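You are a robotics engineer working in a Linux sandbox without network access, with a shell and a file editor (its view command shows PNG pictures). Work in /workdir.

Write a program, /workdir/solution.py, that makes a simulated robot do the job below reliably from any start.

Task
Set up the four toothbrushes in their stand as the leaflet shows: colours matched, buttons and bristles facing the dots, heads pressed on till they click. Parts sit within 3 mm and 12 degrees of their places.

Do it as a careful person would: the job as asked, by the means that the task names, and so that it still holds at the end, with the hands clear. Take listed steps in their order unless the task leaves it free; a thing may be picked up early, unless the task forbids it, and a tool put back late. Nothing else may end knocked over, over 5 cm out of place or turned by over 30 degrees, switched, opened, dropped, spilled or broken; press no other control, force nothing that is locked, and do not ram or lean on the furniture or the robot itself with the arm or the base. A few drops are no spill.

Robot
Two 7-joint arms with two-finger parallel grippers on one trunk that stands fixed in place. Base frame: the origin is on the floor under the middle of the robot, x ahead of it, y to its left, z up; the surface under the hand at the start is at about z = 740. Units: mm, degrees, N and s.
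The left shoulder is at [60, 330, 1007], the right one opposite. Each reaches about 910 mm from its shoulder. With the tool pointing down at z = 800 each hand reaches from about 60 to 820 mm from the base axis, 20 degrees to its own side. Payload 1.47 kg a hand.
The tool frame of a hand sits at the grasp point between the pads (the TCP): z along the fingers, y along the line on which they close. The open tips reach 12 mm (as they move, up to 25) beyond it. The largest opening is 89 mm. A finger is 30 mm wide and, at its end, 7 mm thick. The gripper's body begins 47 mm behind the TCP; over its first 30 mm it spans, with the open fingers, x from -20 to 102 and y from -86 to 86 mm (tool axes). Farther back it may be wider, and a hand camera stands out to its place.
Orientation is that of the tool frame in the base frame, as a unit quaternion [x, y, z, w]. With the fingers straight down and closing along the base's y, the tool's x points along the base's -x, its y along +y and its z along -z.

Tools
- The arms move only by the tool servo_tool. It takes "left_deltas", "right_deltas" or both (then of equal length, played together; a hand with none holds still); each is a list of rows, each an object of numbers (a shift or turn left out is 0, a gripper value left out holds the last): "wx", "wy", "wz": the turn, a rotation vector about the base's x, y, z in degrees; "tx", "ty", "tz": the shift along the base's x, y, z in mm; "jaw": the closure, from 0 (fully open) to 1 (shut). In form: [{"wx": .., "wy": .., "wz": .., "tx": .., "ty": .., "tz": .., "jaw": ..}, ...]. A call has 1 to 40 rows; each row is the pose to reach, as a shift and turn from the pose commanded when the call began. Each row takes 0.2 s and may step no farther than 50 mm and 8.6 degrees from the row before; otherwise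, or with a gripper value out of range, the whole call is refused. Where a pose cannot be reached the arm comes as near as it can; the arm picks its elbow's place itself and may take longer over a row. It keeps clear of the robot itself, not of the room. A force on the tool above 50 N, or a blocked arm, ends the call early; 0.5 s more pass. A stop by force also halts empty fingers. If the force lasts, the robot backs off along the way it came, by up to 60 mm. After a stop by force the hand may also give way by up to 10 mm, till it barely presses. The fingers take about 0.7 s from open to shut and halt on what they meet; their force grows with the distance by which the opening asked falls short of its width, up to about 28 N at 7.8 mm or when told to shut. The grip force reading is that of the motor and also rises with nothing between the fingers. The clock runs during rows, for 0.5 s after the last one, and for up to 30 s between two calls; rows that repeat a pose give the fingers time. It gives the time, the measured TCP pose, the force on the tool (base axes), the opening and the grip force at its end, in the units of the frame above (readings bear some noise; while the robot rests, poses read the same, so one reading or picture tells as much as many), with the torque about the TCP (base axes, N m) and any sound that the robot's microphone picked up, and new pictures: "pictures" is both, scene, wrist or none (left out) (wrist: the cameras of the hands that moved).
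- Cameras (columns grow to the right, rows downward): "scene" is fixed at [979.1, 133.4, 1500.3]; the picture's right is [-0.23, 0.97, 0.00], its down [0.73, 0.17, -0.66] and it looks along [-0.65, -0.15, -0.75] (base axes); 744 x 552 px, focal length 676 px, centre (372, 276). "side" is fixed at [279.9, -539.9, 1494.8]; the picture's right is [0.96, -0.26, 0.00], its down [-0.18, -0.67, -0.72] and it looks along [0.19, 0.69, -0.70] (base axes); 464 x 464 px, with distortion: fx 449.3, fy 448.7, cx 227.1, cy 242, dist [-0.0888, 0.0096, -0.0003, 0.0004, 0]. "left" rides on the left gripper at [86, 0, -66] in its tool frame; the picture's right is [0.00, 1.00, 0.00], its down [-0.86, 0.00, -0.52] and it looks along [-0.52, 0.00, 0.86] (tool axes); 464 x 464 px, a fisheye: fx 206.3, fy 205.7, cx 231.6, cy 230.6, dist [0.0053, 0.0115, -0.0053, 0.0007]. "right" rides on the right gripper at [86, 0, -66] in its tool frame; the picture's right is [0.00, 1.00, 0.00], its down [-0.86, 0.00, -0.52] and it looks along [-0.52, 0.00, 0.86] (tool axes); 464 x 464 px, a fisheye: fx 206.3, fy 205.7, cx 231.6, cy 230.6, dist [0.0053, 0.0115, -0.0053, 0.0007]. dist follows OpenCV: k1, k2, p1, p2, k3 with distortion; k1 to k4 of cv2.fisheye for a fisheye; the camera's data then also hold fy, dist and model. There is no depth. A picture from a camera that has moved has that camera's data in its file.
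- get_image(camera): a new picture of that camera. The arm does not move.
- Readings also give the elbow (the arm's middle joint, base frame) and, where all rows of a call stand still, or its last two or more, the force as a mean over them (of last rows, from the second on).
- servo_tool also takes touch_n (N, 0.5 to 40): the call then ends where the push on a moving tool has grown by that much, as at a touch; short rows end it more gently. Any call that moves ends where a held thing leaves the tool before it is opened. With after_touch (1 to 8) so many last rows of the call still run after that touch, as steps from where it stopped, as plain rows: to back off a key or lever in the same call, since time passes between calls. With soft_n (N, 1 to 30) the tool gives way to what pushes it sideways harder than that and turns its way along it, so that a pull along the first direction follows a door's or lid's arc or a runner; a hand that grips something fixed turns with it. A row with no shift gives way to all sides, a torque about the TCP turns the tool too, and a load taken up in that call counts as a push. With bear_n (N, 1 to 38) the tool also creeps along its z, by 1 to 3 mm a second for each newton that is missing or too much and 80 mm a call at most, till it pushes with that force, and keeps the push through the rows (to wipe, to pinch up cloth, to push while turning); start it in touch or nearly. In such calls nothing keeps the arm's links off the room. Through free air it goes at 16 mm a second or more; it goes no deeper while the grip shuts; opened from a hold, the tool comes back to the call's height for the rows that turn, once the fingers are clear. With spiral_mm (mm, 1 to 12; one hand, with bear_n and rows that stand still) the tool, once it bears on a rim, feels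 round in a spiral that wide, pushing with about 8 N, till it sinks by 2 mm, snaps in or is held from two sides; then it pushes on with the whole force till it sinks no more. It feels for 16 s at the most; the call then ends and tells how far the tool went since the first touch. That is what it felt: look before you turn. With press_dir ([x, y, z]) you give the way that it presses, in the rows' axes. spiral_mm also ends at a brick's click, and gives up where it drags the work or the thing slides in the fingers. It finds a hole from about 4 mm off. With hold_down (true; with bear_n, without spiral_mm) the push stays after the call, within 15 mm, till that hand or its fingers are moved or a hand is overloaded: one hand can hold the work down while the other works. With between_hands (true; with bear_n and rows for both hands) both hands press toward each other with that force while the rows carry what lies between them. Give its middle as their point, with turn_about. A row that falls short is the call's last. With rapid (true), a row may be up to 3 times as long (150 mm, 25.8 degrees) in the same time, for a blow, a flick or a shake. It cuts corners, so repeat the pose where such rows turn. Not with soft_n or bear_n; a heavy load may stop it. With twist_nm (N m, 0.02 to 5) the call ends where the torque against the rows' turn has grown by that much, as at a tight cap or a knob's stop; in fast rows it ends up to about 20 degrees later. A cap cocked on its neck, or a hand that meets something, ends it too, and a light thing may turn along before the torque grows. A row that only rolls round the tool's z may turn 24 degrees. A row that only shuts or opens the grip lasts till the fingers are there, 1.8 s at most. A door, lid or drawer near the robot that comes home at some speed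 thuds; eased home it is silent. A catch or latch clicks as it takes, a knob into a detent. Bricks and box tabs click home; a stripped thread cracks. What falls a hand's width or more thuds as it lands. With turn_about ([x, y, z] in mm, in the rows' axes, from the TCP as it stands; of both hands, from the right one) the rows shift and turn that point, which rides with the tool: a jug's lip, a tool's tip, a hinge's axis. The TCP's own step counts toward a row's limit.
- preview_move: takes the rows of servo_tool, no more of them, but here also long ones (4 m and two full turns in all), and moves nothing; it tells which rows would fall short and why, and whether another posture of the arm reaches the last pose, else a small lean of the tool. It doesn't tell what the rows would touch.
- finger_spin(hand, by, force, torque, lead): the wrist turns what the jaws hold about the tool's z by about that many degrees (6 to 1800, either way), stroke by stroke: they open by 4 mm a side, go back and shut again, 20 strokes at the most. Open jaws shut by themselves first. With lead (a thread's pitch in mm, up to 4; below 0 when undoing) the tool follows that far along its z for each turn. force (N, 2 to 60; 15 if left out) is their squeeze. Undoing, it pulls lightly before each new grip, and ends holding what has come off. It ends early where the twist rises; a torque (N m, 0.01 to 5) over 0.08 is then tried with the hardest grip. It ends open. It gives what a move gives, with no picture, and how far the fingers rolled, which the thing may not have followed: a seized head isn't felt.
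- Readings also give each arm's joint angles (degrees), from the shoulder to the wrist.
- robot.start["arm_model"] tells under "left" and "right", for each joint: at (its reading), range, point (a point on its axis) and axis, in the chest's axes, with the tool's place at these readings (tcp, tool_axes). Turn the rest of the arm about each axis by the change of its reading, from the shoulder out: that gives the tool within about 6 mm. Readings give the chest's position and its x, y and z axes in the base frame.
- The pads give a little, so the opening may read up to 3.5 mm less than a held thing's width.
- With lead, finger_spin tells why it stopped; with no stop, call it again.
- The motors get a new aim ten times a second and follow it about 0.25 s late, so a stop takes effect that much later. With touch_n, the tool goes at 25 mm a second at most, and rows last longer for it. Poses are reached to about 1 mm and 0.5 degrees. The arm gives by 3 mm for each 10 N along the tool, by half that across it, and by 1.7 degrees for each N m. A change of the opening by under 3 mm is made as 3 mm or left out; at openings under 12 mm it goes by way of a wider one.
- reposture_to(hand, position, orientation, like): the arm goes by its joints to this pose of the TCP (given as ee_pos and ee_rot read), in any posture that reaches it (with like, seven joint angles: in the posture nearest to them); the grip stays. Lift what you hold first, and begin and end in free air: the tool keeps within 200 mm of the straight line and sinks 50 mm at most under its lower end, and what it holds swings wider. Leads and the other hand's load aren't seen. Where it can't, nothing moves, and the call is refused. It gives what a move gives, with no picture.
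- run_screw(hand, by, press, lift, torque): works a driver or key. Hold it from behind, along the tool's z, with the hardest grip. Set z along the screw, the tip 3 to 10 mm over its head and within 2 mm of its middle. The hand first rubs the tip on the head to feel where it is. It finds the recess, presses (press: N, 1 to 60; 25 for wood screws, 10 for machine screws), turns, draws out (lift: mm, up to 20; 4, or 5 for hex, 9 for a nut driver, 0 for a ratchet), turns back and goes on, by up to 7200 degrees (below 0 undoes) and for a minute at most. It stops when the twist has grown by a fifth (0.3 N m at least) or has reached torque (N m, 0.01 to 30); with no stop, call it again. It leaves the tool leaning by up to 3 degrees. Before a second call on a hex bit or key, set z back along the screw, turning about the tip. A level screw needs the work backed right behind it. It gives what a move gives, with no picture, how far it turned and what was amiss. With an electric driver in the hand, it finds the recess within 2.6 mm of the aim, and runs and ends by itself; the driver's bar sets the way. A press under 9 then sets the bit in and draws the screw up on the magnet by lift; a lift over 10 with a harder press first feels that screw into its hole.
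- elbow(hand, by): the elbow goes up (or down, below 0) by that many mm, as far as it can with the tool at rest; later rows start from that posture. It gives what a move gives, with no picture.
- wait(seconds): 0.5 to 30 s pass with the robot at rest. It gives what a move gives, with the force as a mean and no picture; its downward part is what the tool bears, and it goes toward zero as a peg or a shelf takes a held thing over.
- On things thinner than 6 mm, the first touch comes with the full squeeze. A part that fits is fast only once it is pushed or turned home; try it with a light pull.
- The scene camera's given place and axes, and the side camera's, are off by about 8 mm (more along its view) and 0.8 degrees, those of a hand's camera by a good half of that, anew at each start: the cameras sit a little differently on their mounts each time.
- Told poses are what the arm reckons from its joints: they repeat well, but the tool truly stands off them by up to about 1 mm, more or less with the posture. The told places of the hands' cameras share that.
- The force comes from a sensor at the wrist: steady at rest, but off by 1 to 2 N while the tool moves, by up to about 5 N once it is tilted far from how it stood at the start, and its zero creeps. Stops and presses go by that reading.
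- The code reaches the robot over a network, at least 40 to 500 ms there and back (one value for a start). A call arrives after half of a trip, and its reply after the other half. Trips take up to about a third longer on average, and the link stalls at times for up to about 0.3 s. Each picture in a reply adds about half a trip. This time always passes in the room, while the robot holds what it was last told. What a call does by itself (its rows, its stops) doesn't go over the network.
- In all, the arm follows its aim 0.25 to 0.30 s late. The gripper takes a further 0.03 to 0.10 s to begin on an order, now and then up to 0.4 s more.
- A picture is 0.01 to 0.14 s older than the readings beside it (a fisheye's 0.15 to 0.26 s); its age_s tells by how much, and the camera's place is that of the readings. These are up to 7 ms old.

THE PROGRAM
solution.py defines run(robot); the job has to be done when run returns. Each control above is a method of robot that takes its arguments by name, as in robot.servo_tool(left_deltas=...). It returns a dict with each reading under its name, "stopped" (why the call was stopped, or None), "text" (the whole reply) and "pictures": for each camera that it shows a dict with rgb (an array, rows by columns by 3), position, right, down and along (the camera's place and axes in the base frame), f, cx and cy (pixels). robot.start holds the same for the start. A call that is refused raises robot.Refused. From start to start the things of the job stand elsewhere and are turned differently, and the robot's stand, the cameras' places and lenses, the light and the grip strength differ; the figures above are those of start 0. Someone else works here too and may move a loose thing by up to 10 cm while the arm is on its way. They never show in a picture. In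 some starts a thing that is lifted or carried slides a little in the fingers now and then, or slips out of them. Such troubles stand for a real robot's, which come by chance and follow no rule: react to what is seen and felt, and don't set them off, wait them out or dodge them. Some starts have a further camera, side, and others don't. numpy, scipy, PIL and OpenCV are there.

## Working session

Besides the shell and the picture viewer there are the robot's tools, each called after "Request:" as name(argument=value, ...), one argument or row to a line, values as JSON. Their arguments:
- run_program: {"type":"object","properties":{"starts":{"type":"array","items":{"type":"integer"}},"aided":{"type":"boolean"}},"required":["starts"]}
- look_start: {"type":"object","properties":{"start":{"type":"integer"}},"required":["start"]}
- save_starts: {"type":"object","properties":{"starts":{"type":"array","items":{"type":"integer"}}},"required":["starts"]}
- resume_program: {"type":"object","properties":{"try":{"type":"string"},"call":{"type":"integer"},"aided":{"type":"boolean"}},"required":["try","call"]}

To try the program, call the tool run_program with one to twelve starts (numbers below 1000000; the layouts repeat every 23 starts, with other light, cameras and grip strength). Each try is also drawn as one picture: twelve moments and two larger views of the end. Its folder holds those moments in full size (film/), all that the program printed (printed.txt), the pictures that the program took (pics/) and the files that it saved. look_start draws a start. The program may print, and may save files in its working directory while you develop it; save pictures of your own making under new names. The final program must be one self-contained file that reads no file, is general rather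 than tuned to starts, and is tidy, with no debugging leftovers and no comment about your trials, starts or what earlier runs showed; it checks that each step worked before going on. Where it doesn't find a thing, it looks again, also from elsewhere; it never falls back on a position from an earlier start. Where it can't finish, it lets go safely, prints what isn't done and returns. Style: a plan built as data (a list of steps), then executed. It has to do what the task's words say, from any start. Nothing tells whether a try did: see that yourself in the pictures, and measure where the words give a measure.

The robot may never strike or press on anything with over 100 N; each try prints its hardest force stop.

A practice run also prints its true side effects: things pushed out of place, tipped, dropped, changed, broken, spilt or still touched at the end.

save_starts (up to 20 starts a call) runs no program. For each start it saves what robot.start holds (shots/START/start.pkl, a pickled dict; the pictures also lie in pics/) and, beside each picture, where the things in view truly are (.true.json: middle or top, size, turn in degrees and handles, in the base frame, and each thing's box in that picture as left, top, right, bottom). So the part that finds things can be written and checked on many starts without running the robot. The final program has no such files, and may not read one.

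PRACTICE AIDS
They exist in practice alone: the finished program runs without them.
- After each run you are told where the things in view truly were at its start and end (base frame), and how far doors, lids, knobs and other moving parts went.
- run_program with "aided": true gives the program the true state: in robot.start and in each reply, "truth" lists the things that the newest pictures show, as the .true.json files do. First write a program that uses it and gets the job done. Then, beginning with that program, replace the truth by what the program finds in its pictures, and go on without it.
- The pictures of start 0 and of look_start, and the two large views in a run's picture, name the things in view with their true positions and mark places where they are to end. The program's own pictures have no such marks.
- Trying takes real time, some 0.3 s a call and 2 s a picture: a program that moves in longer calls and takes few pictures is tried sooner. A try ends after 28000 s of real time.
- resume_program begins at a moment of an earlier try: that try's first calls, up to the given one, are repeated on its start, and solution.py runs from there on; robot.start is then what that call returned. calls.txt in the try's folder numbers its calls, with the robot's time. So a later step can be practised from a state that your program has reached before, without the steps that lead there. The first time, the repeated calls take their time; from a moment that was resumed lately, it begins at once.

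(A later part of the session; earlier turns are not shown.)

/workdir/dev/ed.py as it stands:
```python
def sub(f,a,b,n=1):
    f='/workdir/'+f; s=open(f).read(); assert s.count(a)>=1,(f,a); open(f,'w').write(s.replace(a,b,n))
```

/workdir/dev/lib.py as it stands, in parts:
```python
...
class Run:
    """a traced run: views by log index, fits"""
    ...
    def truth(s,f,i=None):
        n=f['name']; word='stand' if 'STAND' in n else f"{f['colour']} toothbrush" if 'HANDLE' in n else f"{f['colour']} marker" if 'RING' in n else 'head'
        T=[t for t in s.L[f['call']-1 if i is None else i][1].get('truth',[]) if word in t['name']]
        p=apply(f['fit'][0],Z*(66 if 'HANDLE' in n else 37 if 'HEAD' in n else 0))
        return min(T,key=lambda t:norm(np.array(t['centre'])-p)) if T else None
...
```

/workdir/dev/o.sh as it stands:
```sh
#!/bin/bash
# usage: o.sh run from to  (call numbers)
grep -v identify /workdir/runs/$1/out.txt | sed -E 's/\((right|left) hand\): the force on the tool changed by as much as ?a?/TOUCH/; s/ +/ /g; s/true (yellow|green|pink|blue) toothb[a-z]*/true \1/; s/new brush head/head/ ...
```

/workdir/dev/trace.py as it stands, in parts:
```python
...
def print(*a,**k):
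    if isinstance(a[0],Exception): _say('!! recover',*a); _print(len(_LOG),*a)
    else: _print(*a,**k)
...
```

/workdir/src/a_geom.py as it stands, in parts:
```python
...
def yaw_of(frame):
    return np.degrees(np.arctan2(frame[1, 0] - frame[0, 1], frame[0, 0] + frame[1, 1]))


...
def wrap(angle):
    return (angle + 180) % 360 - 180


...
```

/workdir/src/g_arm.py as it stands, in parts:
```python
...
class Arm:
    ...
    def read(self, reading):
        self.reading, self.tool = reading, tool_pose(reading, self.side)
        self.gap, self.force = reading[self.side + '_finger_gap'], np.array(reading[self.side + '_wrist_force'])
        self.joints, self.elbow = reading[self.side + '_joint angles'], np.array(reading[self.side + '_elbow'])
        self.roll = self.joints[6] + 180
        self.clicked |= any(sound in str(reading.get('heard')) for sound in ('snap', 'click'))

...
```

Request:
run_program(
  starts=[1,2,3,4,5,6,7,8,9,10,11,12],
  aided=true,
)

```text
start 1: the program ran to its end; ended at 1159 s after 424 calls; force stops 0; side effects: none; picture: runs/015_start1/film.png
truly, at the start (base frame, mm): toothbrush stand middle [695.0, -47.0, 770.0], turned 149.0 degrees; blue toothbrush handle middle [568.0, 117.0, 818.0], turned -63.0 degrees; blue marker ring middle [725.0, -223.0, 764.0], turned -88.0 degrees; pink toothbrush handle middle [719.0, 208.0, 818.0], turned -118.0 degrees; pink marker ring middle [660.0, -225.0, 764.0], turned -88.0 degrees; green toothbrush handle middle [656.0, 150.0, 818.0], turned -88.0 degrees; green marker ring middle [723.0, -163.0, 764.0], turned -88.0 degrees; yellow toothbrush handle middle [589.0, 203.0, 818.0], turned -38.0 degrees; yellow marker ring middle [658.0, -165.0, 764.0],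 turned -88.0 degrees; new brush head middle [560.0, 2.0, 789.0], turned -88.0 degrees; new brush head middle [562.0, -65.0, 789.0], turned -53.0 degrees; new brush head middle [565.0, -127.0, 789.0], turned -113.0 degrees; new brush head middle [567.0, -194.0, 789.0], turned -73.0 degrees
truly, at the end (base frame, mm): toothbrush stand middle [659.0, -69.0, 773.0], turned 115.0 degrees; blue toothbrush handle middle [691.0, -140.0, 831.0], turned 120.0 degrees; blue marker ring middle [695.0, -138.0, 873.0], turned -86.0 degrees; pink toothbrush handle middle [669.0, -93.0, 831.0], turned 114.0 degrees; pink marker ring middle [672.0, -92.0, 873.0], turned -58.0 degrees; green toothbrush handle middle [647.0, -46.0, 831.0], turned 104.0 degrees; green marker ring middle [651.0, -44.0, 873.0], turned -138.0 degrees; yellow toothbrush handle middle [626.0, 1.0, 831.0], turned 106.0 degrees; yellow marker ring middle [630.0, 3.0, 873.0], turned -63.0 degrees; new brush head middle [582.0, 56.0, 758.0], turned -170.0 degrees; new brush head middle [657.0, -43.0, 914.0], turned 90.0 degrees; new brush head middle [622.0, -117.0, 758.0], turned -159.0 degrees; new brush head middle [700.0, -136.0, 914.0], turned 110.0 degrees; funnel crown middle [565.0, 611.0, 746.0], turned -90.0 degrees; boat funnel middle [645.0, 535.0, 762.0], turned -90.0 degrees; boat funnel middle [645.0, 590.0, 762.0], turned -90.0 degrees
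142 doubt_slot 2
142 find_stand
197 the teal head is not where it was
197 search teal head
229 doubt_slot 1
229 find_stand
234 doubt_slot 1
234 find_stand
239 doubt_slot 1
239 find_stand
244 doubt_slot 1
244 find_stand
249 doubt_slot 1
249 find_stand
254 doubt_slot 1
254 find_stand
259 doubt_slot 1
259 find_stand
264 doubt_slot 1
264 find_stand
314 the fingers met something on the way to the teal head
315 search teal head
388 doubt_slot 3
388 find_stand
390 search yellow handle
399 no grasp brings the yellow handle to its place
399 search yellow handle
403 the yellow handle is not where it was
403 search yellow handle
407 the yellow handle is not where it was
407 search yellow handle
411 the yellow handle is not where it was
411 search yellow handle
415 the yellow handle is not where it was
415 search yellow handle
419 the yellow handle is not where it was
419 search yellow handle
423 the yellow handle is not where it was
not done: put handle yellow
not done: put ring yellow
not done: face head pink
not done: click head pink
not done: put head yellow
not done: face head yellow
not done: click head yellow
taps Ha1 Ha1 Ha1 Ha1 Ri1 Ri1 Ri1 Ri1 He1 He1 He1 He6
yaws b5 p-1 g-11 y-9 n-25 n-5

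start 2: the program ran to its end; ended at 935 s after 420 calls; force stops 0; side effects: none; picture: runs/015_start2/film.png
truly, at the start (base frame, mm): toothbrush stand middle [634.0, -41.0, 770.0], turned -133.0 degrees; blue toothbrush handle middle [539.0, 126.0, 818.0], turned -71.0 degrees; blue marker ring middle [645.0, -233.0, 764.0], turned -96.0 degrees; pink toothbrush handle middle [702.0, 193.0, 818.0], turned -126.0 degrees; pink marker ring middle [580.0, -226.0, 764.0], turned -96.0 degrees; green toothbrush handle middle [632.0, 146.0, 818.0], turned -96.0 degrees; green marker ring middle [652.0, -173.0, 764.0], turned -96.0 degrees; yellow toothbrush handle middle [573.0, 208.0, 818.0], turned -46.0 degrees; yellow marker ring middle [587.0, -166.0, 764.0], turned -96.0 degrees; new brush head middle [514.0, 13.0, 789.0], turned -96.0 degrees; new brush head middle [507.0, -53.0, 789.0], turned -61.0 degrees; new brush head middle [500.0, -115.0, 789.0], turned -121.0 degrees; new brush head middle [493.0, -181.0, 789.0], turned -81.0 degrees; grey work board middle [594.0, -16.0, 753.0], turned -96.0 degrees
truly, at the end (base frame, mm): toothbrush stand middle [634.0, -42.0, 770.0], turned -133.0 degrees; blue toothbrush handle middle [692.0, 11.0, 828.0], turned -134.0 degrees; blue marker ring middle [692.0, 11.0, 870.0], turned 11.0 degrees; pink toothbrush handle middle [656.0, -27.0, 828.0], turned -135.0 degrees; pink marker ring middle [656.0, -27.0, 870.0], turned 8.0 degrees; green toothbrush handle middle [621.0, -64.0, 828.0], turned -133.0 degrees; green marker ring middle [621.0, -64.0, 870.0], turned 21.0 degrees; yellow toothbrush handle middle [586.0, -103.0, 828.0], turned -130.0 degrees; yellow marker ring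 middle [586.0, -103.0, 870.0], turned 1.0 degrees; new brush head middle [654.0, -25.0, 912.0], turned -131.0 degrees; new brush head middle [690.0, 13.0, 911.0], turned -129.0 degrees; new brush head middle [620.0, -63.0, 911.0], turned -132.0 degrees; new brush head middle [611.0, -172.0, 760.0], turned -171.0 degrees
137 put_aside
141 the green handle does not go on
143 the green handle is not where it was
143 search green handle
233 the teal head is not where it was
233 search teal head
362 the teal head is not where it was
363 search teal head
383 doubt_slot 3
383 find_stand
387 search yellow ring
388 search teal head
392 no grasp brings the teal head to its place
392 search teal head
398 the fingers met something on the way to the teal head
399 search teal head
402 no grasp brings the teal head to its place
402 search teal head
405 no grasp brings the teal head to its place
405 search teal head
411 the fingers met something on the way to the teal head
412 search teal head
418 the fingers met something on the way to the teal head
not done: put head yellow
not done: face head yellow
not done: click head yellow
taps Ha1 Ha1 Ha10 Ha1 Ha1 Ri1 Ri1 Ri1 Ri1 He1 He1 He1 He1
yaws b-1 p-2 g0 y3 n2 n4 n1

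start 3: the program ran to its end; ended at 2683 s after 844 calls; force stops 1, the hardest at 50 N; side effects: none; picture: runs/015_start3/film.png
truly, at the start (base frame, mm): toothbrush stand middle [619.0, 92.0, 770.0], turned 55.0 degrees; blue toothbrush handle middle [502.0, 209.0, 818.0], turned -68.0 degrees; blue marker ring middle [629.0, -143.0, 764.0], turned -93.0 degrees; pink toothbrush handle middle [661.0, 286.0, 818.0], turned -123.0 degrees; pink marker ring middle [564.0, -140.0, 764.0], turned -93.0 degrees; green toothbrush handle middle [593.0, 234.0, 818.0], turned -93.0 degrees; green marker ring middle [632.0, -83.0, 764.0], turned -93.0 degrees; yellow toothbrush handle middle [531.0, 292.0, 818.0], turned -43.0 degrees; yellow marker ring middle [567.0, -80.0, 764.0], turned -93.0 degrees; new brush head middle [484.0, 94.0, 789.0], turned -93.0 degrees; new brush head middle [481.0, 28.0, 789.0], turned -58.0 degrees; new brush head middle [477.0, -35.0, 789.0], turned -118.0 degrees; new brush head middle [474.0, -101.0, 789.0], turned -78.0 degrees; grey work board middle [565.0, 70.0, 753.0], turned -93.0 degrees
truly, at the end (base frame, mm): toothbrush stand middle [619.0, 91.0, 770.0], turned 55.0 degrees; blue toothbrush handle middle [569.0, 31.0, 828.0], turned 42.0 degrees; blue marker ring middle [569.0, 31.0, 870.0], turned 178.0 degrees; pink toothbrush handle middle [599.0, 74.0, 828.0], turned 52.0 degrees; green toothbrush handle middle [629.0, 116.0, 828.0], turned 53.0 degrees; green marker ring middle [629.0, 116.0, 870.0], turned -167.0 degrees; yellow toothbrush handle middle [660.0, 158.0, 828.0], turned 54.0 degrees; new brush head middle [631.0, 115.0, 911.0], turned 56.0 degrees; new brush head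 middle [481.0, 28.0, 790.0], turned -58.0 degrees; new brush head middle [477.0, -35.0, 789.0], turned -118.0 degrees; new brush head middle [661.0, 157.0, 912.0], turned 48.0 degrees
22 the yellow handle has slipped in the fingers
35 the yellow handle has slipped in the fingers
37 search yellow handle
133 the pink ring has slipped in the fingers
135 search pink ring
163 search teal head
167 search teal head
248 the left arm did not get through
265 the left arm did not get through
282 the left arm did not get through
299 the left arm did not get through
316 the left arm did not get through
333 the left arm did not get through
350 the left arm did not get through
367 the left arm did not get through
374 the teal head is not where it was
374 search teal head
396 the fingers met something on the way to the teal head
397 search teal head
413 search teal head
430 the teal head is not where it was
430 search teal head
449 the teal head is not where it was
449 search teal head
468 search teal head
487 the teal head is not to be seen
487 search teal head
506 search teal head
510 the teal head is not where it was
510 search teal head
529 search teal head
549 the teal head is not to be seen
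549 search teal head
552 search teal head
571 the teal head is not where it was
571 search teal head
590 the teal head is not where it was
590 search teal head
610 search teal head
631 the teal head is not to be seen
631 search teal head
651 search teal head
670 the teal head is not to be seen
670 search teal head
688 search teal head
706 the teal head is not where it was
706 search teal head
725 search teal head
746 the teal head is not where it was
746 search teal head
766 search teal head
784 the teal head is not to be seen
784 search teal head
805 search teal head
822 the teal head is not where it was
822 search teal head
843 the teal head is not where it was
not done: click head green
not done: put head pink
not done: face head pink
not done: click head pink
not done: put head blue
not done: face head blue
not done: click head blue
taps Ha1 Ha1 Ha1 Ha1 Ri2 Ri1 Ri1 Ri1 He4 He1
yaws b-13 p-3 g-2 y-1 n1 n-7

start 4: the program ran to its end; ended at 738 s after 335 calls; force stops 0; side effects: none; picture: runs/015_start4/film.png
truly, at the start (base frame, mm): toothbrush stand middle [600.0, -46.0, 770.0], turned -90.0 degrees; blue toothbrush handle middle [484.0, 78.0, 818.0], turned -65.0 degrees; blue marker ring middle [632.0, -266.0, 764.0], turned -90.0 degrees; pink toothbrush handle middle [638.0, 164.0, 818.0], turned -120.0 degrees; pink marker ring middle [567.0, -267.0, 764.0], turned -90.0 degrees; green toothbrush handle middle [574.0, 108.0, 818.0], turned -90.0 degrees; green marker ring middle [631.0, -206.0, 764.0], turned -90.0 degrees; yellow toothbrush handle middle [508.0, 163.0, 818.0], turned -40.0 degrees; yellow marker ring middle [566.0, -207.0, 764.0], turned -90.0 degrees; new brush head middle [473.0, -38.0, 789.0], turned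 -90.0 degrees; new brush head middle [474.0, -104.0, 789.0], turned -55.0 degrees; new brush head middle [474.0, -167.0, 789.0], turned -115.0 degrees; new brush head middle [475.0, -233.0, 789.0], turned -75.0 degrees; grey work board middle [555.0, -57.0, 753.0], turned -90.0 degrees
truly, at the end (base frame, mm): toothbrush stand middle [600.0, -46.0, 770.0], turned -90.0 degrees; blue toothbrush handle middle [606.0, 32.0, 828.0], turned -102.0 degrees; blue marker ring middle [606.0, 32.0, 870.0], turned 7.0 degrees; pink toothbrush handle middle [606.0, -21.0, 828.0], turned -88.0 degrees; pink marker ring middle [606.0, -21.0, 870.0], turned 33.0 degrees; green toothbrush handle middle [606.0, -72.0, 828.0], turned -92.0 degrees; green marker ring middle [606.0, -72.0, 870.0], turned 88.0 degrees; yellow toothbrush handle middle [607.0, -124.0, 828.0], turned -90.0 degrees; yellow marker ring middle [607.0, -124.0, 870.0], turned 52.0 degrees; new brush head middle [605.0, -124.0, 911.0], turned -89.0 degrees; new brush head middle [604.0, -72.0, 911.0], turned -88.0 degrees; new brush head middle [604.0, -21.0, 911.0], turned -87.0 degrees; new brush head middle [603.0, 32.0, 911.0], turned -89.0 degrees; boat funnel middle [545.0, 535.0, 762.0], turned -90.0 degrees; funnel crown middle [465.0, 611.0, 746.0], turned -90.0 degrees; boat funnel middle [545.0, 590.0, 762.0], turned -90.0 degrees
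108 put_aside
112 the blue handle does not go on
taps Ha1 Ha1 Ha1 Ha10 Ha1 Ri1 Ri1 Ri1 Ri1 He1 He1 He1 He1
yaws b-12 p2 g-2 y0 n1 n2 n3 n1

start 5: the program ran to its end; ended at 917 s after 466 calls; force stops 0; side effects: none; picture: runs/015_start5/film.png
truly, at the start (base frame, mm): toothbrush stand middle [613.0, 78.0, 770.0], turned -124.0 degrees; blue toothbrush handle middle [509.0, 212.0, 818.0], turned -64.0 degrees; blue marker ring middle [658.0, -131.0, 764.0], turned -89.0 degrees; pink toothbrush handle middle [663.0, 299.0, 818.0], turned -119.0 degrees; pink marker ring middle [593.0, -132.0, 764.0], turned -89.0 degrees; green toothbrush handle middle [599.0, 243.0, 818.0], turned -89.0 degrees; green marker ring middle [657.0, -71.0, 764.0], turned -89.0 degrees; yellow toothbrush handle middle [533.0, 297.0, 818.0], turned -39.0 degrees; yellow marker ring middle [592.0, -72.0, 764.0], turned -89.0 degrees; new brush head middle [498.0, 97.0, 789.0], turned -89.0 degrees; new brush head middle [499.0, 31.0, 789.0], turned -54.0 degrees; new brush head middle [500.0, -32.0, 789.0], turned -114.0 degrees; new brush head middle [500.0, -98.0, 789.0], turned -74.0 degrees; grey work board middle [581.0, 78.0, 753.0], turned -89.0 degrees
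truly, at the end (base frame, mm): toothbrush stand middle [613.0, 78.0, 770.0], turned -124.0 degrees; blue toothbrush handle middle [662.0, 139.0, 828.0], turned -119.0 degrees; blue marker ring middle [662.0, 139.0, 870.0], turned 19.0 degrees; pink toothbrush handle middle [632.0, 96.0, 828.0], turned -123.0 degrees; pink marker ring middle [633.0, 96.0, 870.0], turned 30.0 degrees; green toothbrush handle middle [603.0, 53.0, 828.0], turned -124.0 degrees; green marker ring middle [603.0, 53.0, 870.0], turned -4.0 degrees; yellow toothbrush handle middle [573.0, 10.0, 828.0], turned -124.0 degrees; yellow marker ring middle [573.0, 10.0, 870.0], turned 26.0 degrees; new brush head middle [601.0, 54.0, 911.0], turned -120.0 degrees; new brush head middle [571.0, 11.0, 911.0], turned -123.0 degrees; new brush head middle [633.0, 94.0, 912.0], turned 33.0 degrees; new brush head middle [664.0, 139.0, 912.0], turned 97.0 degrees; boat funnel middle [595.0, 635.0, 762.0], turned -90.0 degrees; funnel crown middle [515.0, 711.0, 746.0], turned -90.0 degrees; boat funnel middle [595.0, 690.0, 762.0], turned -90.0 degrees
174 the left arm did not get through
181 the fingers have missed the teal head
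188 the fingers have missed the teal head
195 the fingers have missed the teal head
212 the left arm did not get through
219 the fingers have missed the teal head
236 the left arm did not get through
243 the fingers have missed the teal head
302 the teal head is not where it was
302 search teal head
321 the left arm did not get through
338 the left arm did not get through
345 the fingers have missed the teal head
352 the fingers have missed the teal head
359 the fingers have missed the teal head
366 the fingers have missed the teal head
373 the fingers have missed the teal head
380 the fingers have missed the teal head
not done: click head blue
not done: click head pink
taps Ha1 Ha1 Ha1 Ha1 Ri1 Ri1 Ri1 Ri1 He1 He1 He1 He2
yaws b5 p1 g0 y0 n4 n1 n157 n-139

start 6: the program ran to its end; ended at 680 s after 277 calls; force stops 0; side effects: none; picture: runs/015_start6/film.png
truly, at the start (base frame, mm): toothbrush stand middle [575.0, 34.0, 770.0], turned -87.0 degrees; blue toothbrush handle middle [453.0, 153.0, 818.0], turned -62.0 degrees; blue marker ring middle [616.0, -184.0, 764.0], turned -87.0 degrees; pink toothbrush handle middle [604.0, 246.0, 818.0], turned -117.0 degrees; pink marker ring middle [551.0, -188.0, 764.0], turned -87.0 degrees; green toothbrush handle middle [542.0, 187.0, 818.0], turned -87.0 degrees; green marker ring middle [613.0, -125.0, 764.0], turned -87.0 degrees; yellow toothbrush handle middle [474.0, 239.0, 818.0], turned -37.0 degrees; yellow marker ring middle [548.0, -128.0, 764.0], turned -87.0 degrees; new brush head middle [447.0, 37.0, 789.0], turned -87.0 degrees; new brush head middle [451.0, -29.0, 789.0], turned -52.0 degrees; new brush head middle [454.0, -92.0, 789.0], turned -112.0 degrees; new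 brush head middle [457.0, -158.0, 789.0], turned -72.0 degrees; grey work board middle [530.0, 22.0, 753.0], turned -87.0 degrees
truly, at the end (base frame, mm): toothbrush stand middle [575.0, 34.0, 770.0], turned -87.0 degrees; blue toothbrush handle middle [577.0, 112.0, 828.0], turned -88.0 degrees; blue marker ring middle [577.0, 112.0, 870.0], turned 48.0 degrees; pink toothbrush handle middle [580.0, 60.0, 828.0], turned -87.0 degrees; pink marker ring middle [580.0, 60.0, 870.0], turned 36.0 degrees; green toothbrush handle middle [582.0, 8.0, 828.0], turned -90.0 degrees; green marker ring middle [582.0, 8.0, 870.0], turned 59.0 degrees; yellow toothbrush handle middle [585.0, -43.0, 828.0], turned -87.0 degrees; yellow marker ring middle [585.0, -43.0, 870.0], turned -13.0 degrees; new brush head middle [583.0, -43.0, 911.0], turned -87.0 degrees; new brush head middle [580.0, 8.0, 911.0], turned -86.0 degrees; new brush head middle [578.0, 60.0, 911.0], turned -85.0 degrees; new brush head middle [575.0, 112.0, 911.0], turned -86.0 degrees; boat funnel middle [545.0, 685.0, 762.0], turned -90.0 degrees
103 doubt_slot 2
103 find_stand
107 search green ring
taps Ha1 Ha1 Ha1 Ha2 Ri1 Ri1 Ri1 Ri1 He1 He1 He1 He1
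yaws b-1 p0 g-3 y0 n0 n1 n2 n1

start 7: the program ran to its end; ended at 632 s after 268 calls; force stops 0; side effects: none; picture: runs/015_start7/film.png
truly, at the start (base frame, mm): toothbrush stand middle [693.0, -34.0, 770.0], turned -85.0 degrees; blue toothbrush handle middle [567.0, 80.0, 818.0], turned -60.0 degrees; blue marker ring middle [743.0, -250.0, 764.0], turned -85.0 degrees; pink toothbrush handle middle [713.0, 179.0, 818.0], turned -115.0 degrees; pink marker ring middle [679.0, -256.0, 764.0], turned -85.0 degrees; green toothbrush handle middle [654.0, 118.0, 818.0], turned -85.0 degrees; green marker ring middle [738.0, -190.0, 764.0], turned -85.0 degrees; yellow toothbrush handle middle [584.0, 167.0, 818.0], turned -35.0 degrees; yellow marker ring middle [673.0, -196.0, 764.0], turned -85.0 degrees; new brush head middle [566.0, -35.0, 789.0], turned -85.0 degrees; new brush head middle [572.0, -101.0, 789.0], turned -50.0 degrees; new brush head middle [578.0, -164.0, 789.0], turned -110.0 degrees; new brush head middle [584.0, -230.0, 789.0], turned -70.0 degrees; grey work board middle [649.0, -48.0, 753.0], turned -85.0 degrees
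truly, at the end (base frame, mm): toothbrush stand middle [693.0, -34.0, 770.0], turned -85.0 degrees; blue toothbrush handle middle [692.0, 44.0, 828.0], turned -87.0 degrees; blue marker ring middle [692.0, 45.0, 870.0], turned -20.0 degrees; pink toothbrush handle middle [697.0, -7.0, 828.0], turned -84.0 degrees; pink marker ring middle [697.0, -7.0, 870.0], turned 22.0 degrees; green toothbrush handle middle [702.0, -59.0, 828.0], turned -85.0 degrees; green marker ring middle [702.0, -59.0, 870.0], turned -153.0 degrees; yellow toothbrush handle middle [706.0, -110.0, 828.0], turned -84.0 degrees; yellow marker ring middle [706.0, -111.0, 870.0], turned 24.0 degrees; new brush head middle [704.0, -110.0, 911.0], turned -85.0 degrees; new brush head middle [695.0, -7.0, 911.0], turned -85.0 degrees; new brush head middle [700.0, -60.0, 911.0], turned -81.0 degrees; new brush head middle [690.0, 44.0, 911.0], turned -78.0 degrees; funnel crown middle [565.0, 611.0, 746.0], turned -90.0 degrees; boat funnel middle [645.0, 535.0, 762.0], turned -90.0 degrees; boat funnel middle [645.0, 590.0, 762.0], turned -90.0 degrees
taps Ha1 Ha1 Ha1 Ha1 Ri1 Ri1 Ri1 Ri1 He1 He1 He1 He1
yaws b-2 p1 g0 y1 n0 n0 n4 n7

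start 8: the program ran to its end; ended at 648 s after 278 calls; force stops 0; side effects: none; picture: runs/015_start8/film.png
truly, at the start (base frame, mm): toothbrush stand middle [636.0, -7.0, 770.0], turned -85.0 degrees; blue toothbrush handle middle [510.0, 106.0, 818.0], turned -60.0 degrees; blue marker ring middle [686.0, -224.0, 764.0], turned -85.0 degrees; pink toothbrush handle middle [656.0, 205.0, 818.0], turned -115.0 degrees; pink marker ring middle [622.0, -230.0, 764.0], turned -85.0 degrees; green toothbrush handle middle [597.0, 145.0, 818.0], turned -85.0 degrees; green marker ring middle [681.0, -164.0, 764.0], turned -85.0 degrees; yellow toothbrush handle middle [527.0, 193.0, 818.0], turned -35.0 degrees; yellow marker ring middle [616.0, -170.0, 764.0], turned -85.0 degrees; new brush head middle [508.0, -9.0, 789.0], turned -85.0 degrees; new brush head middle [515.0, -75.0, 789.0], turned -50.0 degrees; new brush head middle [521.0, -138.0, 789.0], turned -110.0 degrees; new brush head middle [527.0, -204.0, 789.0], turned -70.0 degrees; grey work board middle [592.0, -22.0, 753.0], turned -85.0 degrees
truly, at the end (base frame, mm): toothbrush stand middle [636.0, -7.0, 770.0], turned -85.0 degrees; blue toothbrush handle middle [635.0, 71.0, 828.0], turned -86.0 degrees; blue marker ring middle [635.0, 70.0, 870.0], turned 8.0 degrees; pink toothbrush handle middle [640.0, 19.0, 828.0], turned -87.0 degrees; pink marker ring middle [640.0, 19.0, 870.0], turned 83.0 degrees; green toothbrush handle middle [644.0, -33.0, 828.0], turned -87.0 degrees; green marker ring middle [644.0, -33.0, 870.0], turned 153.0 degrees; yellow toothbrush handle middle [649.0, -85.0, 828.0], turned -84.0 degrees; yellow marker ring middle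 [649.0, -84.0, 870.0], turned 69.0 degrees; new brush head middle [647.0, -85.0, 911.0], turned -88.0 degrees; new brush head middle [633.0, 71.0, 911.0], turned -84.0 degrees; new brush head middle [642.0, -33.0, 911.0], turned -77.0 degrees; new brush head middle [638.0, 19.0, 911.0], turned -84.0 degrees; boat funnel middle [595.0, 585.0, 762.0], turned -90.0 degrees; funnel crown middle [515.0, 661.0, 746.0], turned -90.0 degrees; boat funnel middle [595.0, 640.0, 762.0], turned -90.0 degrees
taps Ha1 Ha1 Ha1 Ha1 Ri1 Ri1 Ri1 Ri1 He1 He1 He1 He1
yaws b-1 p-2 g-2 y1 n-3 n1 n8 n1

start 9: the program ran to its end; ended at 882 s after 427 calls; force stops 0; side effects: none; picture: runs/015_start9/film.png
truly, at the start (base frame, mm): toothbrush stand middle [558.0, 78.0, 770.0], turned -92.0 degrees; blue toothbrush handle middle [448.0, 207.0, 818.0], turned -67.0 degrees; blue marker ring middle [580.0, -143.0, 764.0], turned -92.0 degrees; pink toothbrush handle middle [605.0, 287.0, 818.0], turned -122.0 degrees; pink marker ring middle [515.0, -140.0, 764.0], turned -92.0 degrees; green toothbrush handle middle [539.0, 234.0, 818.0], turned -92.0 degrees; green marker ring middle [582.0, -83.0, 764.0], turned -92.0 degrees; yellow toothbrush handle middle [476.0, 291.0, 818.0], turned -42.0 degrees; yellow marker ring middle [517.0, -80.0, 764.0], turned -92.0 degrees; new brush head middle [431.0, 93.0, 789.0], turned -92.0 degrees; new brush head middle [429.0, 27.0, 789.0], turned -57.0 degrees; new brush head middle [427.0, -36.0, 789.0], turned -117.0 degrees; new brush head middle [425.0, -103.0, 789.0], turned -77.0 degrees; grey work board middle [513.0, 70.0, 753.0], turned -92.0 degrees
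truly, at the end (base frame, mm): toothbrush stand middle [557.0, 78.0, 770.0], turned -92.0 degrees; blue toothbrush handle middle [566.0, 156.0, 828.0], turned -91.0 degrees; blue marker ring middle [566.0, 157.0, 870.0], turned 6.0 degrees; pink toothbrush handle middle [564.0, 104.0, 828.0], turned -94.0 degrees; pink marker ring middle [564.0, 104.0, 870.0], turned 78.0 degrees; green toothbrush handle middle [562.0, 52.0, 828.0], turned -93.0 degrees; green marker ring middle [562.0, 52.0, 870.0], turned 77.0 degrees; yellow toothbrush handle middle [560.0, 0.0, 828.0], turned -93.0 degrees; yellow marker ring middle [560.0, 0.0, 870.0], turned 55.0 degrees; new brush head middle [560.0, 52.0, 912.0], turned -88.0 degrees; new brush head middle [558.0, 0.0, 911.0], turned -92.0 degrees; new brush head middle [562.0, 104.0, 911.0], turned -91.0 degrees; new brush head middle [564.0, 157.0, 911.0], turned -92.0 degrees; boat funnel middle [495.0, 635.0, 762.0], turned -90.0 degrees; boat funnel middle [495.0, 690.0, 762.0], turned -90.0 degrees; funnel crown middle [415.0, 711.0, 746.0], turned -90.0 degrees
250 put_aside
255 the teal head does not go on
350 put_aside
355 the teal head does not go on
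taps Ha1 Ha1 Ha1 Ha1 Ri1 Ri1 Ri1 Ri1 He4 He10 He1 He10 He1 He1
yaws b1 p-2 g-1 y-1 n4 n0 n1 n0

start 10: the program ran to its end; ended at 755 s after 346 calls; force stops 0; side effects: none; picture: runs/015_start10/film.png
truly, at the start (base frame, mm): toothbrush stand middle [619.0, -24.0, 770.0], turned 42.0 degrees; blue toothbrush handle middle [515.0, 122.0, 818.0], turned -68.0 degrees; blue marker ring middle [643.0, -230.0, 764.0], turned -93.0 degrees; pink toothbrush handle middle [674.0, 199.0, 818.0], turned -123.0 degrees; pink marker ring middle [578.0, -227.0, 764.0], turned -93.0 degrees; green toothbrush handle middle [607.0, 147.0, 818.0], turned -93.0 degrees; green marker ring middle [646.0, -170.0, 764.0], turned -93.0 degrees; yellow toothbrush handle middle [545.0, 205.0, 818.0], turned -43.0 degrees; yellow marker ring middle [581.0, -167.0, 764.0], turned -93.0 degrees; new brush head middle [497.0, 7.0, 789.0], turned -93.0 degrees; new brush head middle [494.0, -59.0, 789.0], turned -58.0 degrees; new brush head middle [491.0, -121.0, 789.0], turned -118.0 degrees; new brush head middle [487.0, -188.0, 789.0], turned -78.0 degrees; grey work board middle [578.0, -17.0, 753.0], turned -93.0 degrees
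truly, at the end (base frame, mm): toothbrush stand middle [619.0, -24.0, 770.0], turned 42.0 degrees; blue toothbrush handle middle [557.0, -71.0, 828.0], turned 44.0 degrees; blue marker ring middle [557.0, -71.0, 870.0], turned 167.0 degrees; pink toothbrush handle middle [596.0, -37.0, 828.0], turned 41.0 degrees; pink marker ring middle [596.0, -37.0, 870.0], turned 67.0 degrees; green toothbrush handle middle [635.0, -2.0, 828.0], turned 41.0 degrees; green marker ring middle [634.0, -2.0, 870.0], turned -162.0 degrees; yellow toothbrush handle middle [673.0, 33.0, 828.0], turned 43.0 degrees; yellow marker ring middle [674.0, 33.0, 870.0], turned 146.0 degrees; new brush head middle [636.0, -4.0, 911.0], turned 38.0 degrees; new brush head middle [558.0, -73.0, 911.0], turned 41.0 degrees; new brush head middle [597.0, -39.0, 912.0], turned 40.0 degrees; new brush head middle [675.0, 31.0, 911.0], turned 44.0 degrees; boat funnel middle [595.0, 585.0, 762.0], turned -90.0 degrees; funnel crown middle [515.0, 661.0, 746.0], turned -90.0 degrees; boat funnel middle [595.0, 640.0, 762.0], turned -90.0 degrees
172 doubt_slot 0
172 find_stand
175 the stand is not to be seen
188 find_stand
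189 the seat of the teal head is not where it was
taps Ha1 Ha1 Ha1 Ha1 Ri1 Ri4 Ri1 Ri8 He1 He1 He1 He1
yaws b2 p-1 g-1 y1 n-4 n-1 n-2 n2

start 11: the program ran to its end; ended at 592 s after 267 calls; force stops 0; side effects: none; picture: runs/015_start11/film.png
truly, at the start (base frame, mm): toothbrush stand middle [589.0, -23.0, 770.0], turned -52.0 degrees; blue toothbrush handle middle [466.0, 84.0, 818.0], turned -61.0 degrees; blue marker ring middle [635.0, -250.0, 764.0], turned -86.0 degrees; pink toothbrush handle middle [614.0, 180.0, 818.0], turned -116.0 degrees; pink marker ring middle [570.0, -254.0, 764.0], turned -86.0 degrees; green toothbrush handle middle [553.0, 120.0, 818.0], turned -86.0 degrees; green marker ring middle [631.0, -190.0, 764.0], turned -86.0 degrees; yellow toothbrush handle middle [484.0, 170.0, 818.0], turned -36.0 degrees; yellow marker ring middle [566.0, -195.0, 764.0], turned -86.0 degrees; new brush head middle [462.0, -32.0, 789.0], turned -86.0 degrees; new brush head middle [467.0, -98.0, 789.0], turned -51.0 degrees; new brush head middle [471.0, -161.0, 789.0], turned -111.0 degrees; new brush head middle [476.0, -227.0, 789.0], turned -71.0 degrees; grey work board middle [545.0, -46.0, 753.0], turned -86.0 degrees
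truly, at the end (base frame, mm): toothbrush stand middle [589.0, -23.0, 770.0], turned -52.0 degrees; blue toothbrush handle middle [545.0, 42.0, 828.0], turned -53.0 degrees; blue marker ring middle [545.0, 42.0, 870.0], turned 8.0 degrees; pink toothbrush handle middle [577.0, 1.0, 828.0], turned -40.0 degrees; pink marker ring middle [577.0, 1.0, 870.0], turned -9.0 degrees; green toothbrush handle middle [610.0, -39.0, 828.0], turned -52.0 degrees; green marker ring middle [610.0, -40.0, 870.0], turned 73.0 degrees; yellow toothbrush handle middle [642.0, -80.0, 828.0], turned -52.0 degrees; yellow marker ring middle [642.0, -80.0, 870.0], turned 103.0 degrees; new brush head middle [576.0, 0.0, 911.0], turned -53.0 degrees; new brush head middle [640.0, -82.0, 911.0], turned -46.0 degrees; new brush head middle [608.0, -41.0, 911.0], turned -51.0 degrees; new brush head middle [544.0, 41.0, 912.0], turned -50.0 degrees; boat funnel middle [545.0, 535.0, 762.0], turned -90.0 degrees; funnel crown middle [465.0, 611.0, 746.0], turned -90.0 degrees; boat funnel middle [545.0, 590.0, 762.0], turned -90.0 degrees
taps Ha1 Ha1 Ha1 Ha1 Ri1 Ri1 Ri1 Ri1 He2 He1 He1 He1
yaws b-1 p12 g0 y0 n-1 n6 n1 n2

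start 12: the program ran to its end; ended at 687 s after 304 calls; force stops 0; side effects: none; picture: runs/015_start12/film.png
truly, at the start (base frame, mm): toothbrush stand middle [545.0, 56.0, 770.0], turned -92.0 degrees; blue toothbrush handle middle [434.0, 184.0, 818.0], turned -67.0 degrees; blue marker ring middle [568.0, -165.0, 764.0], turned -92.0 degrees; pink toothbrush handle middle [592.0, 264.0, 818.0], turned -122.0 degrees; pink marker ring middle [503.0, -163.0, 764.0], turned -92.0 degrees; green toothbrush handle middle [525.0, 211.0, 818.0], turned -92.0 degrees; green marker ring middle [570.0, -105.0, 764.0], turned -92.0 degrees; yellow toothbrush handle middle [462.0, 268.0, 818.0], turned -42.0 degrees; yellow marker ring middle [505.0, -103.0, 764.0], turned -92.0 degrees; new brush head middle [418.0, 70.0, 789.0], turned -92.0 degrees; new brush head middle [416.0, 4.0, 789.0], turned -57.0 degrees; new brush head middle [414.0, -59.0, 789.0], turned -117.0 degrees; new brush head middle [412.0, -126.0, 789.0], turned -77.0 degrees; grey work board middle [500.0, 47.0, 753.0], turned -92.0 degrees
truly, at the end (base frame, mm): toothbrush stand middle [545.0, 56.0, 770.0], turned -92.0 degrees; blue toothbrush handle middle [553.0, 133.0, 828.0], turned -92.0 degrees; blue marker ring middle [554.0, 133.0, 870.0], turned 29.0 degrees; pink toothbrush handle middle [552.0, 81.0, 828.0], turned -93.0 degrees; pink marker ring middle [552.0, 81.0, 870.0], turned 17.0 degrees; green toothbrush handle middle [550.0, 29.0, 828.0], turned -93.0 degrees; green marker ring middle [550.0, 29.0, 870.0], turned 78.0 degrees; yellow toothbrush handle middle [548.0, -23.0, 828.0], turned -93.0 degrees; yellow marker ring middle [548.0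, -23.0, 870.0], turned 86.0 degrees; new brush head middle [479.0, -17.0, 777.0], turned -43.0 degrees; new brush head middle [552.0, 29.0, 911.0], turned 74.0 degrees; new brush head middle [550.0, 81.0, 911.0], turned -89.0 degrees; new brush head middle [551.0, 133.0, 912.0], turned -93.0 degrees; boat funnel middle [495.0, 635.0, 762.0], turned -90.0 degrees; boat funnel middle [495.0, 690.0, 762.0], turned -90.0 degrees; funnel crown middle [415.0, 711.0, 746.0], turned -90.0 degrees
276 doubt_slot 3
276 find_stand
281 search teal head
285 no grasp brings the teal head to its place
285 search teal head
288 no grasp brings the teal head to its place
288 search teal head
291 no grasp brings the teal head to its place
291 search teal head
294 no grasp brings the teal head to its place
294 search teal head
297 no grasp brings the teal head to its place
297 search teal head
300 no grasp brings the teal head to its place
300 search teal head
303 no grasp brings the teal head to its place
not done: put head yellow
not done: face head yellow
not done: click head yellow
taps Ha1 Ha1 Ha1 Ha1 Ri1 Ri1 Ri1 Ri1 He1 He3 He2 He5
yaws b0 p-1 g-1 y-1 n166 n3 n-1
```

```bash
cd /workdir
echo "--- 5"; dev/o.sh 015_start5 143 176 | grep -vE "home_in|press/|measure_grip|measure_handle" | cut -c1-150 | head -40
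```

```text
--- 5
145 l t379 let_go/give [663.9 142.8 915.4 -1.8 0.2 -49.9] F[-0.2 0.3 -0.4] g29.4/0 
146 l t381 let_go/give [663.6 142.9 994.8 -1.7 0.1 -50.0] F[-0.3 0.4 -0.2] g29.4/0 
 measure_head HEAD [662.7 141.9 882.3] yaw149 lean0.4 d[2.1 0.0 0.0][0.2 -0.3 3.3] m-0.07 s0.62 true head [663 140] yaw6 tilt1 z[880 956]
== face 0
147 l t385 travel/look_from [605.4 89.1 1002.0 -3.3 -11.6 -89.8] F[-0.1 0.5 -0.1] g49.6/0 
 measure_head HEAD [661.6 142.2 882.1] yaw152 lean0.3 d[1.1 0.3 -0.2][-0.0 0.1 3.2] m0.00 s0.74 true head [663 140] yaw6 tilt1 z[880 956]
148 l t390 travel/close_on [657.8 144.4 996.7 -3.9 -6.9 152.4] F[0.0 0.3 -0.3] g34.7/0 
 measure HEAD [664.5 140.4 882.0] yaw152 lean0.3 d[-1.2 0.2 -0.1][-0.0 -0.0 0.0] m0.00 s0.51 true head [663 140] yaw6 tilt1 z[880 956]
149 l t391 close_on/face [661.8 142.1 988.2 -4.0 -7.1 152.4] F[-0.3 0.4 0.0] g34.7/0 
150 l t395 close_on/face [661.4 142.5 916.6 -3.9 -7.1 152.4] F[0.0 0.6 -0.3] g34.7/0 
 measure HEAD [665.1 140.8 881.6] yaw152 lean0.3 d[-0.3 -0.7 -0.4][-0.0 -0.0 0.0] m0.00 s0.68 true head [663 140] yaw6 tilt1 z[880 956]
151 l t396 close_on/face [662.0 142.3 915.7 -3.9 -7.1 152.4] F[-0.3 0.5 0.0] g34.7/0 
152 l t398 close_on/face [662.1 142.3 915.9 -3.9 -6.9 152.4] F[-0.4 0.3 0.1] g13.3/28 
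153 l t399 face [662.3 143.1 916.1 -6.4 -5.1 132.8] F[-0.4 -0.1 0.3] g13.3/28 held [664.4 140.4 881.8]
154 l t400 face [662.2 142.4 916.0 -4.9 -6.4 145.9] F[-0.2 0.6 -0.4] g13.3/28 held [664.9 140.3 881.7]
155 l t402 let_go/face [662.2 142.5 916.0 -4.9 -6.4 145.9] F[-0.1 0.2 -0.3] g29.4/0 
156 l t403 let_go/face [661.8 142.4 996.2 -4.9 -6.4 145.7] F[-0.3 0.2 -0.2] g29.4/0 
== face 0
157 l t409 travel/look_from [593.3 100.4 997.6 -3.3 -11.7 -105.0] F[-0.2 0.2 0.1] g50.5/0 
 measure_head HEAD [663.2 141.3 881.6] yaw141 lean0.5 d[1.9 0.1 -0.1][-0.1 -0.5 -4.5] m0.00 s0.75 true head [663 139] yaw0 tilt1 z[880 956]
158 l t412 travel/click [662.3 141.2 997.0 -0.8 -3.1 -75.2] F[-0.4 0.4 0.1] g35.6/0 
 measure_head HEAD [663.0 142.4 881.6] yaw139 lean0.7 d[0.9 -0.8 -0.0][0.2 -0.3 -2.7] m-0.09 s0.50 true head [663 139] yaw0 tilt1 z[880 956]
159 l t413 click/run [662.3 141.2 997.0 -0.8 -3.1 -75.2] F[-0.3 0.3 0.1] g0.0/20 
!! recover the left arm did not get through
175 l t433 recover/run [663.1 141.5 971.6 -1.6 -6.2 -75.0] F[-0.1 0.0 -0.3] g36.0/0 
176 l t434 recover [663.1 141.3 1031.6 -1.6 -6.2 -75.0] F[-0.4 0.0 -0.3] g36.0/0 
```

```bash
cd /workdir && dev/o.sh 015_start5 126 136 | grep -E "measure|front|==|seat" | cut -c1-130 | head -12; dev/o.sh 015_start5 160 181 | grep "^[0-9]" | cut -c1-105 | awk 'NR<=6 || NR>=13'; for s in 1 2 3 5 12; do echo "$s: $(grep -E 'front (True|False)' runs/015_start$s/out.txt | awk '{printf "%s ",substr($2,1,1)}')"; done
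```

```text
 measure HEAD [503.9 -96.8 751.8] yaw-16 lean0.0 d[-0.4 0.1 0.0][0.0 0.0 -8.1] m-0.02 s0.58 true head [500 -98] yaw-164 tilt0 z[75
 measure HEAD [502.1 -95.6 752.9] yaw-25 lean0.0 d[-2.1 0.7 1.1][0.0 0.0 -9.6] m-0.06 s0.48 true head [500 -98] yaw-164 tilt0 z[75
 measure_grip HEAD [662.2 142.8 924.6] yaw143 lean2.3 d[1.1 0.4 0.0][-1.1 -2.3 -3.0] m-0.00 s0.70 true head [661 140] yaw2 tilt2 z
 measure_handle RINGED_HANDLE [663.5 141.4 760.0] yaw146 lean0.0 d[-0.6 -0.3 -0.2][0.0 0.0 0.0] m0.78 s0.86 true blue [661 139] ya
 measure_grip HEAD [663.7 139.7 902.3] yaw144 lean1.0 d[0.0 0.5 0.0][-0.6 -1.4 -4.3] m-0.02 s0.65 true head [662 140] yaw5 tilt2 z
 measure_handle RINGED_HANDLE [663.7 141.3 759.5] yaw146 lean0.0 d[-0.2 -0.0 -0.5][0.0 0.0 0.0] m0.80 s0.87 true blue [661 139] ya
 seat [663.7 141.3 871.5] cost 2.9 tilt 0 spin 330
160 l t415 home_in/click [662.9 142.4 989.6 -0.8 -3.1 -75.2] F[-0.2 0.3 0.1] g0.0/20 
161 l t416 home_in/click [662.6 142.4 985.9 -0.8 -3.1 -75.2] F[-0.2 0.4 0.0] g0.0/20 
162 l t417 home_in/click [662.5 141.8 979.5 -0.8 -3.1 -75.2] F[0.0 0.1 0.3] g0.0/20 TOUCHw 
163 l t418 press/click [662.7 142.0 979.5 -0.8 -3.5 -75.1] F[-0.3 0.4 4.8] g0.0/20 
164 l t419 press/click [662.9 141.4 979.2 -1.0 -3.7 -75.1] F[-0.4 0.5 8.9] g0.0/22 
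165 l t420 press/click [663.3 142.1 978.7 -1.1 -3.8 -75.1] F[-0.4 0.5 12.4] g0.0/22 
172 l t429 press/click [663.1 141.6 972.6 -1.3 -5.3 -75.0] F[-0.7 0.9 36.7] g0.0/22 
173 l t430 press/click [663.0 141.6 972.5 -1.5 -5.7 -75.0] F[-0.9 0.8 40.8] g0.0/22 
174 l t432 press/click [664.2 141.8 973.6 -1.6 -6.2 -75.0] F[-0.6 0.3 3.0] g0.0/20 (left hand): the arm w
175 l t433 recover/run [663.1 141.5 971.6 -1.6 -6.2 -75.0] F[-0.1 0.0 -0.3] g36.0/0 
176 l t434 recover [663.1 141.3 1031.6 -1.6 -6.2 -75.0] F[-0.4 0.0 -0.3] g36.0/0 
177 l t436 travel/click [662.0 141.9 993.6 -0.9 -2.5 -75.0] F[0.0 0.1 -0.1] g36.0/0 
178 l t438 click/run [662.0 141.9 993.6 -0.9 -2.5 -75.0] F[-0.1 0.4 0.0] g0.0/23 
179 l t439 home_in/click [661.4 143.5 986.4 -0.9 -2.5 -75.0] F[-0.2 0.2 -0.2] g0.0/22 
180 l t440 home_in/click [662.2 144.3 982.9 -0.9 -2.5 -75.0] F[-0.2 0.3 -0.1] g0.0/23 
181 l t441 home_in/click [661.8 144.5 973.1 -1.0 -2.6 -75.0] F[-0.2 0.4 0.7] g0.0/23 
1: F F T F F T T T F F F T F F F F F F F T F F F F F F 
2: T T F F F T T F F F F F F F F F F F 
3: T F T T T F F F F F F F F F F F F F F F F F F F F F F 
5: T F F T F T F F F F F F F F 
12: T T T F F F F F F F F F F 
```

```bash
cd /workdir && for s in 1 2 3 4 5 6 7 8 9 10 11 12; do echo -n "$s:$(grep -c snap runs/015_start$s/out.txt) "; done; echo; dev/o.sh 015_start5 166 171 | cut -d' ' -f1,7,11-16 | tr '\n' ';'; echo; cat > dev/t1.py <<'E'
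exec(open('/workdir/dev/lib.py').read())
R=Run('015_start5'); print(R.L[173][1]['stopped']); print([t['foot_top_z'] for t in R.L[173][1]['truth'] if 'head' in t['name']])
import collections
for s in (3,5):
  R=Run('015_start%d'%s); print(collections.Counter(str(o.get('heard')) for w,o in R.L))
# press traces: z drop & force, for each click
for s in (3,5,7,9):
  R=Run('015_start%d'%s); tr=[];n=0
  for i,(w,o) in enumerate(R.L):
    if w=='press/click':
        side='left' if R.L[i-1][1]['left_ee_pos']!=o['left_ee_pos'] and o['left_finger_gap']<1 else 'right'
        if not tr: z0=R.L[i-1][1][side+'_ee_pos'][2]
        tr.append('%.1f/%.0f%s'%(z0-o[side+'_ee_pos'][2],o[side+'_wrist_force'][2],'*' if o.get('heard') else ''))
    elif tr:
        n+=1
        if n<3: print(s,' '.join(tr))
        tr=[]
E
python3 dev/t1.py
```

```text
1:2 2:3 3:2 4:4 5:2 6:4 7:4 8:4 9:4 10:4 11:4 12:2 
166 977.8 F[-0.4 0.6 15.7] g0.0/21 ;167 976.9 F[-0.8 0.8 20.0] g0.0/22 ;168 972.8 F[-0.5 0.5 19.1] g0.0/22 ;169 972.6 F[-0.5 0.8 23.6] g0.0/22 ;170 972.7 F[-1.1 0.9 28.2] g0.0/22 ;171 972.6 F[-1.3 0.8 32.5] g0.0/22 ;
stopped in row 3 (left hand): the arm was blocked; the commanded pose is now the measured one
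[[752.0, 827.0], [752.0, 827.0], [752.0, 827.0], [874.0, 949.0]]
Counter({'None': 840, 'thud': 2, 'snap': 2})
Counter({'None': 464, 'snap': 2})
3 1.2/4 2.4/7 3.4/11 4.1/13 9.1/12* 8.6/1
3 0.1/5 0.3/10 0.9/13 1.6/18 2.0/21 2.4/25 6.6/1*
5 0.0/5 0.3/9 0.8/12 1.7/16 2.6/20 6.7/19 6.9/24 6.8/28 6.9/32 6.9/37 7.0/41 5.9/3
5 0.1/5 0.1/10 0.1/14 0.3/18 0.3/22 0.4/26 0.4/30 0.6/34 0.6/39 -0.3/4
7 0.2/4 0.7/8 1.5/11 2.2/14 2.8/18 7.1/17* 6.6/1
7 0.0/4 0.7/7 1.4/11 2.2/15 3.1/18 7.2/18* 7.0/0
9 0.2/6 1.2/10 2.0/15 2.7/18 7.4/18* 7.0/1
9 -0.2/6 0.7/10 1.3/14 2.3/18 7.0/17* 6.7/1
```

```bash
cd /workdir
cat > dev/yaws.py <<'E'
# per run: believed-minus-true yaw at each stage of each keyed part
exec(open('/workdir/dev/lib.py').read())
for run in sys.argv[1:]:
    R=Run(run); out=[]; last=None
    for f in R.fits:
        if f['name'] not in('HANDLE','HEAD') or f['who']=='identify': continue
        t=R.truth(f)
        if not t: continue
        w=R.L[f['call']-1][0]; tag='F' if 'look_from' in w and f['who']=='measure' else 'h' if f['who']=='measure' else 'g' if f['who']=='measure_grip' else 'p'
        if tag=='F' and last!='F': out.append('| %s%d'%(f['name'][1].lower(),f['call']))
        out.append('%s%.0f'%(tag if tag!=last else '',wrap(yaw_of(f['fit'][0])-t['yaw']+90))); last=tag
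    print(R.name,' '.join(out)[:int(os.environ.get('N',420))])
E
python3 dev/yaws.py 015_start4 015_start11 015_start2 015_start9 015_start12
```

```text
015_start4 | a16 F0 h0 0 g-0 -0 | a31 F-0 h-0 -0 g-1 -1 | a45 F1 h1 1 g1 1 | a59 F1 31 31 -164 h-164 -164 g-165 -164 | a116 F-166 -136 -136 14 h14 14 g13 13 | e183 F0 0 0 0 h0 0 g-1 -1 p-0 -0 -0 -0 | e216 F-15 -0 3 -8 h-8 -8 g-9 -9 p-8 -1 h0 1 p1 2 2 | e259 F4 4 4 4 h-1 -1 g-1 -1 p-2 -0 2 3 | e293 F-0 1 1 1 h1 1 g0 -0 p-0 -1 -2 -1
015_start11 | a16 F0 h0 0 g0 0 | a29 F0 h0 0 g0 0 | a43 F0 -165 -163 -13 h-13 -13 g-13 -13 | a59 F1 16 2 h2 2 g2 2 | e127 F1 1 -1 -13 h-13 -13 g-12 -5 p-6 -2 -3 -4 | e166 F-0 165 168 -12 h-1 -0 g1 1 p-9 -2 -1 -3 | e200 F-2 -2 0 1 h-1 -1 g1 1 p-1 1 0 -1 | e235 F-1 -1 -1 -1 h-2 -1 g-1 -1 p-7 -1 -2 -1
015_start2 | a16 F-0 h-0 -0 g0 0 | a31 F-0 h-0 -0 g0 0 | a47 F4 154 154 -56 h-56 -56 g-56 -56 | a143 F-60 -1 h-1 -1 g-1 -1 | a164 F-1 h-1 -1 g-4 -4 | e233 F-101 -4 -4 -4 -4 h-4 -4 g-1 -3 p-4 -2 -4 -0 | e277 F-4 -4 -4 -4 h-4 -4 g-10 -10 p-9 -2 h-7 -9 p-4 -4 -4 | e323 F-5 160 160 -20 h-4 -3 g-1 -0 p-2 -3 -2 -2 | e359 F22 -23 -23 37 h37 | e368 F17 -28 -28 32 h32 32 g33 34 p-0 -1 -2 h-9 -10 -8
015_start9 | a16 F-0 h-0 -0 g0 0 | a32 F0 h0 0 g1 1 | a45 F2 h2 2 g2 2 | a59 F1 151 151 1 h1 1 g1 1 | e122 F-83 -75 -75 105 h92 65 g65 64 p45 29 h29 29 p10 h10 10 p-0 h-1 0 p2 0 -1 | e200 F9 24 35 h59 55 g52 52 | e258 F52 7 7 -8 h-8 -8 g-8 -8 p-8 -1 h-1 -1 p-1 -3 -3 | e300 F-3 -3 -3 -3 h-3 -4 g-5 -3 | e359 F-3 -3 -3 -3 h-3 -3 g-3 -2 p-4 -1 -2 -1 | e391 F-3 -3 -3 -3 h5 2 g0 0 p-2 0 -1 -1
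015_start12 | a15 F-0 h-0 -0 g-0 -0 | a30 F1 h1 1 g1 1 | a43 F0 h0 0 g-0 -0 | a56 F1 151 151 1 h1 1 g1 1 | e124 F0 0 0 0 h-1 1 g1 0 p-1 -3 -6 -5 | e156 F-2 -2 -2 -2 h-2 -2 g-2 -3 p-3 -0 -5 -6 | e197 F-2 -2 -2 -167 h-167 -167 g-166 -166 p-166 -166 -155 -154 | e242 F-2 -2 -2 148 h139 116 g106 106 p-166 -165 -167 -169
```

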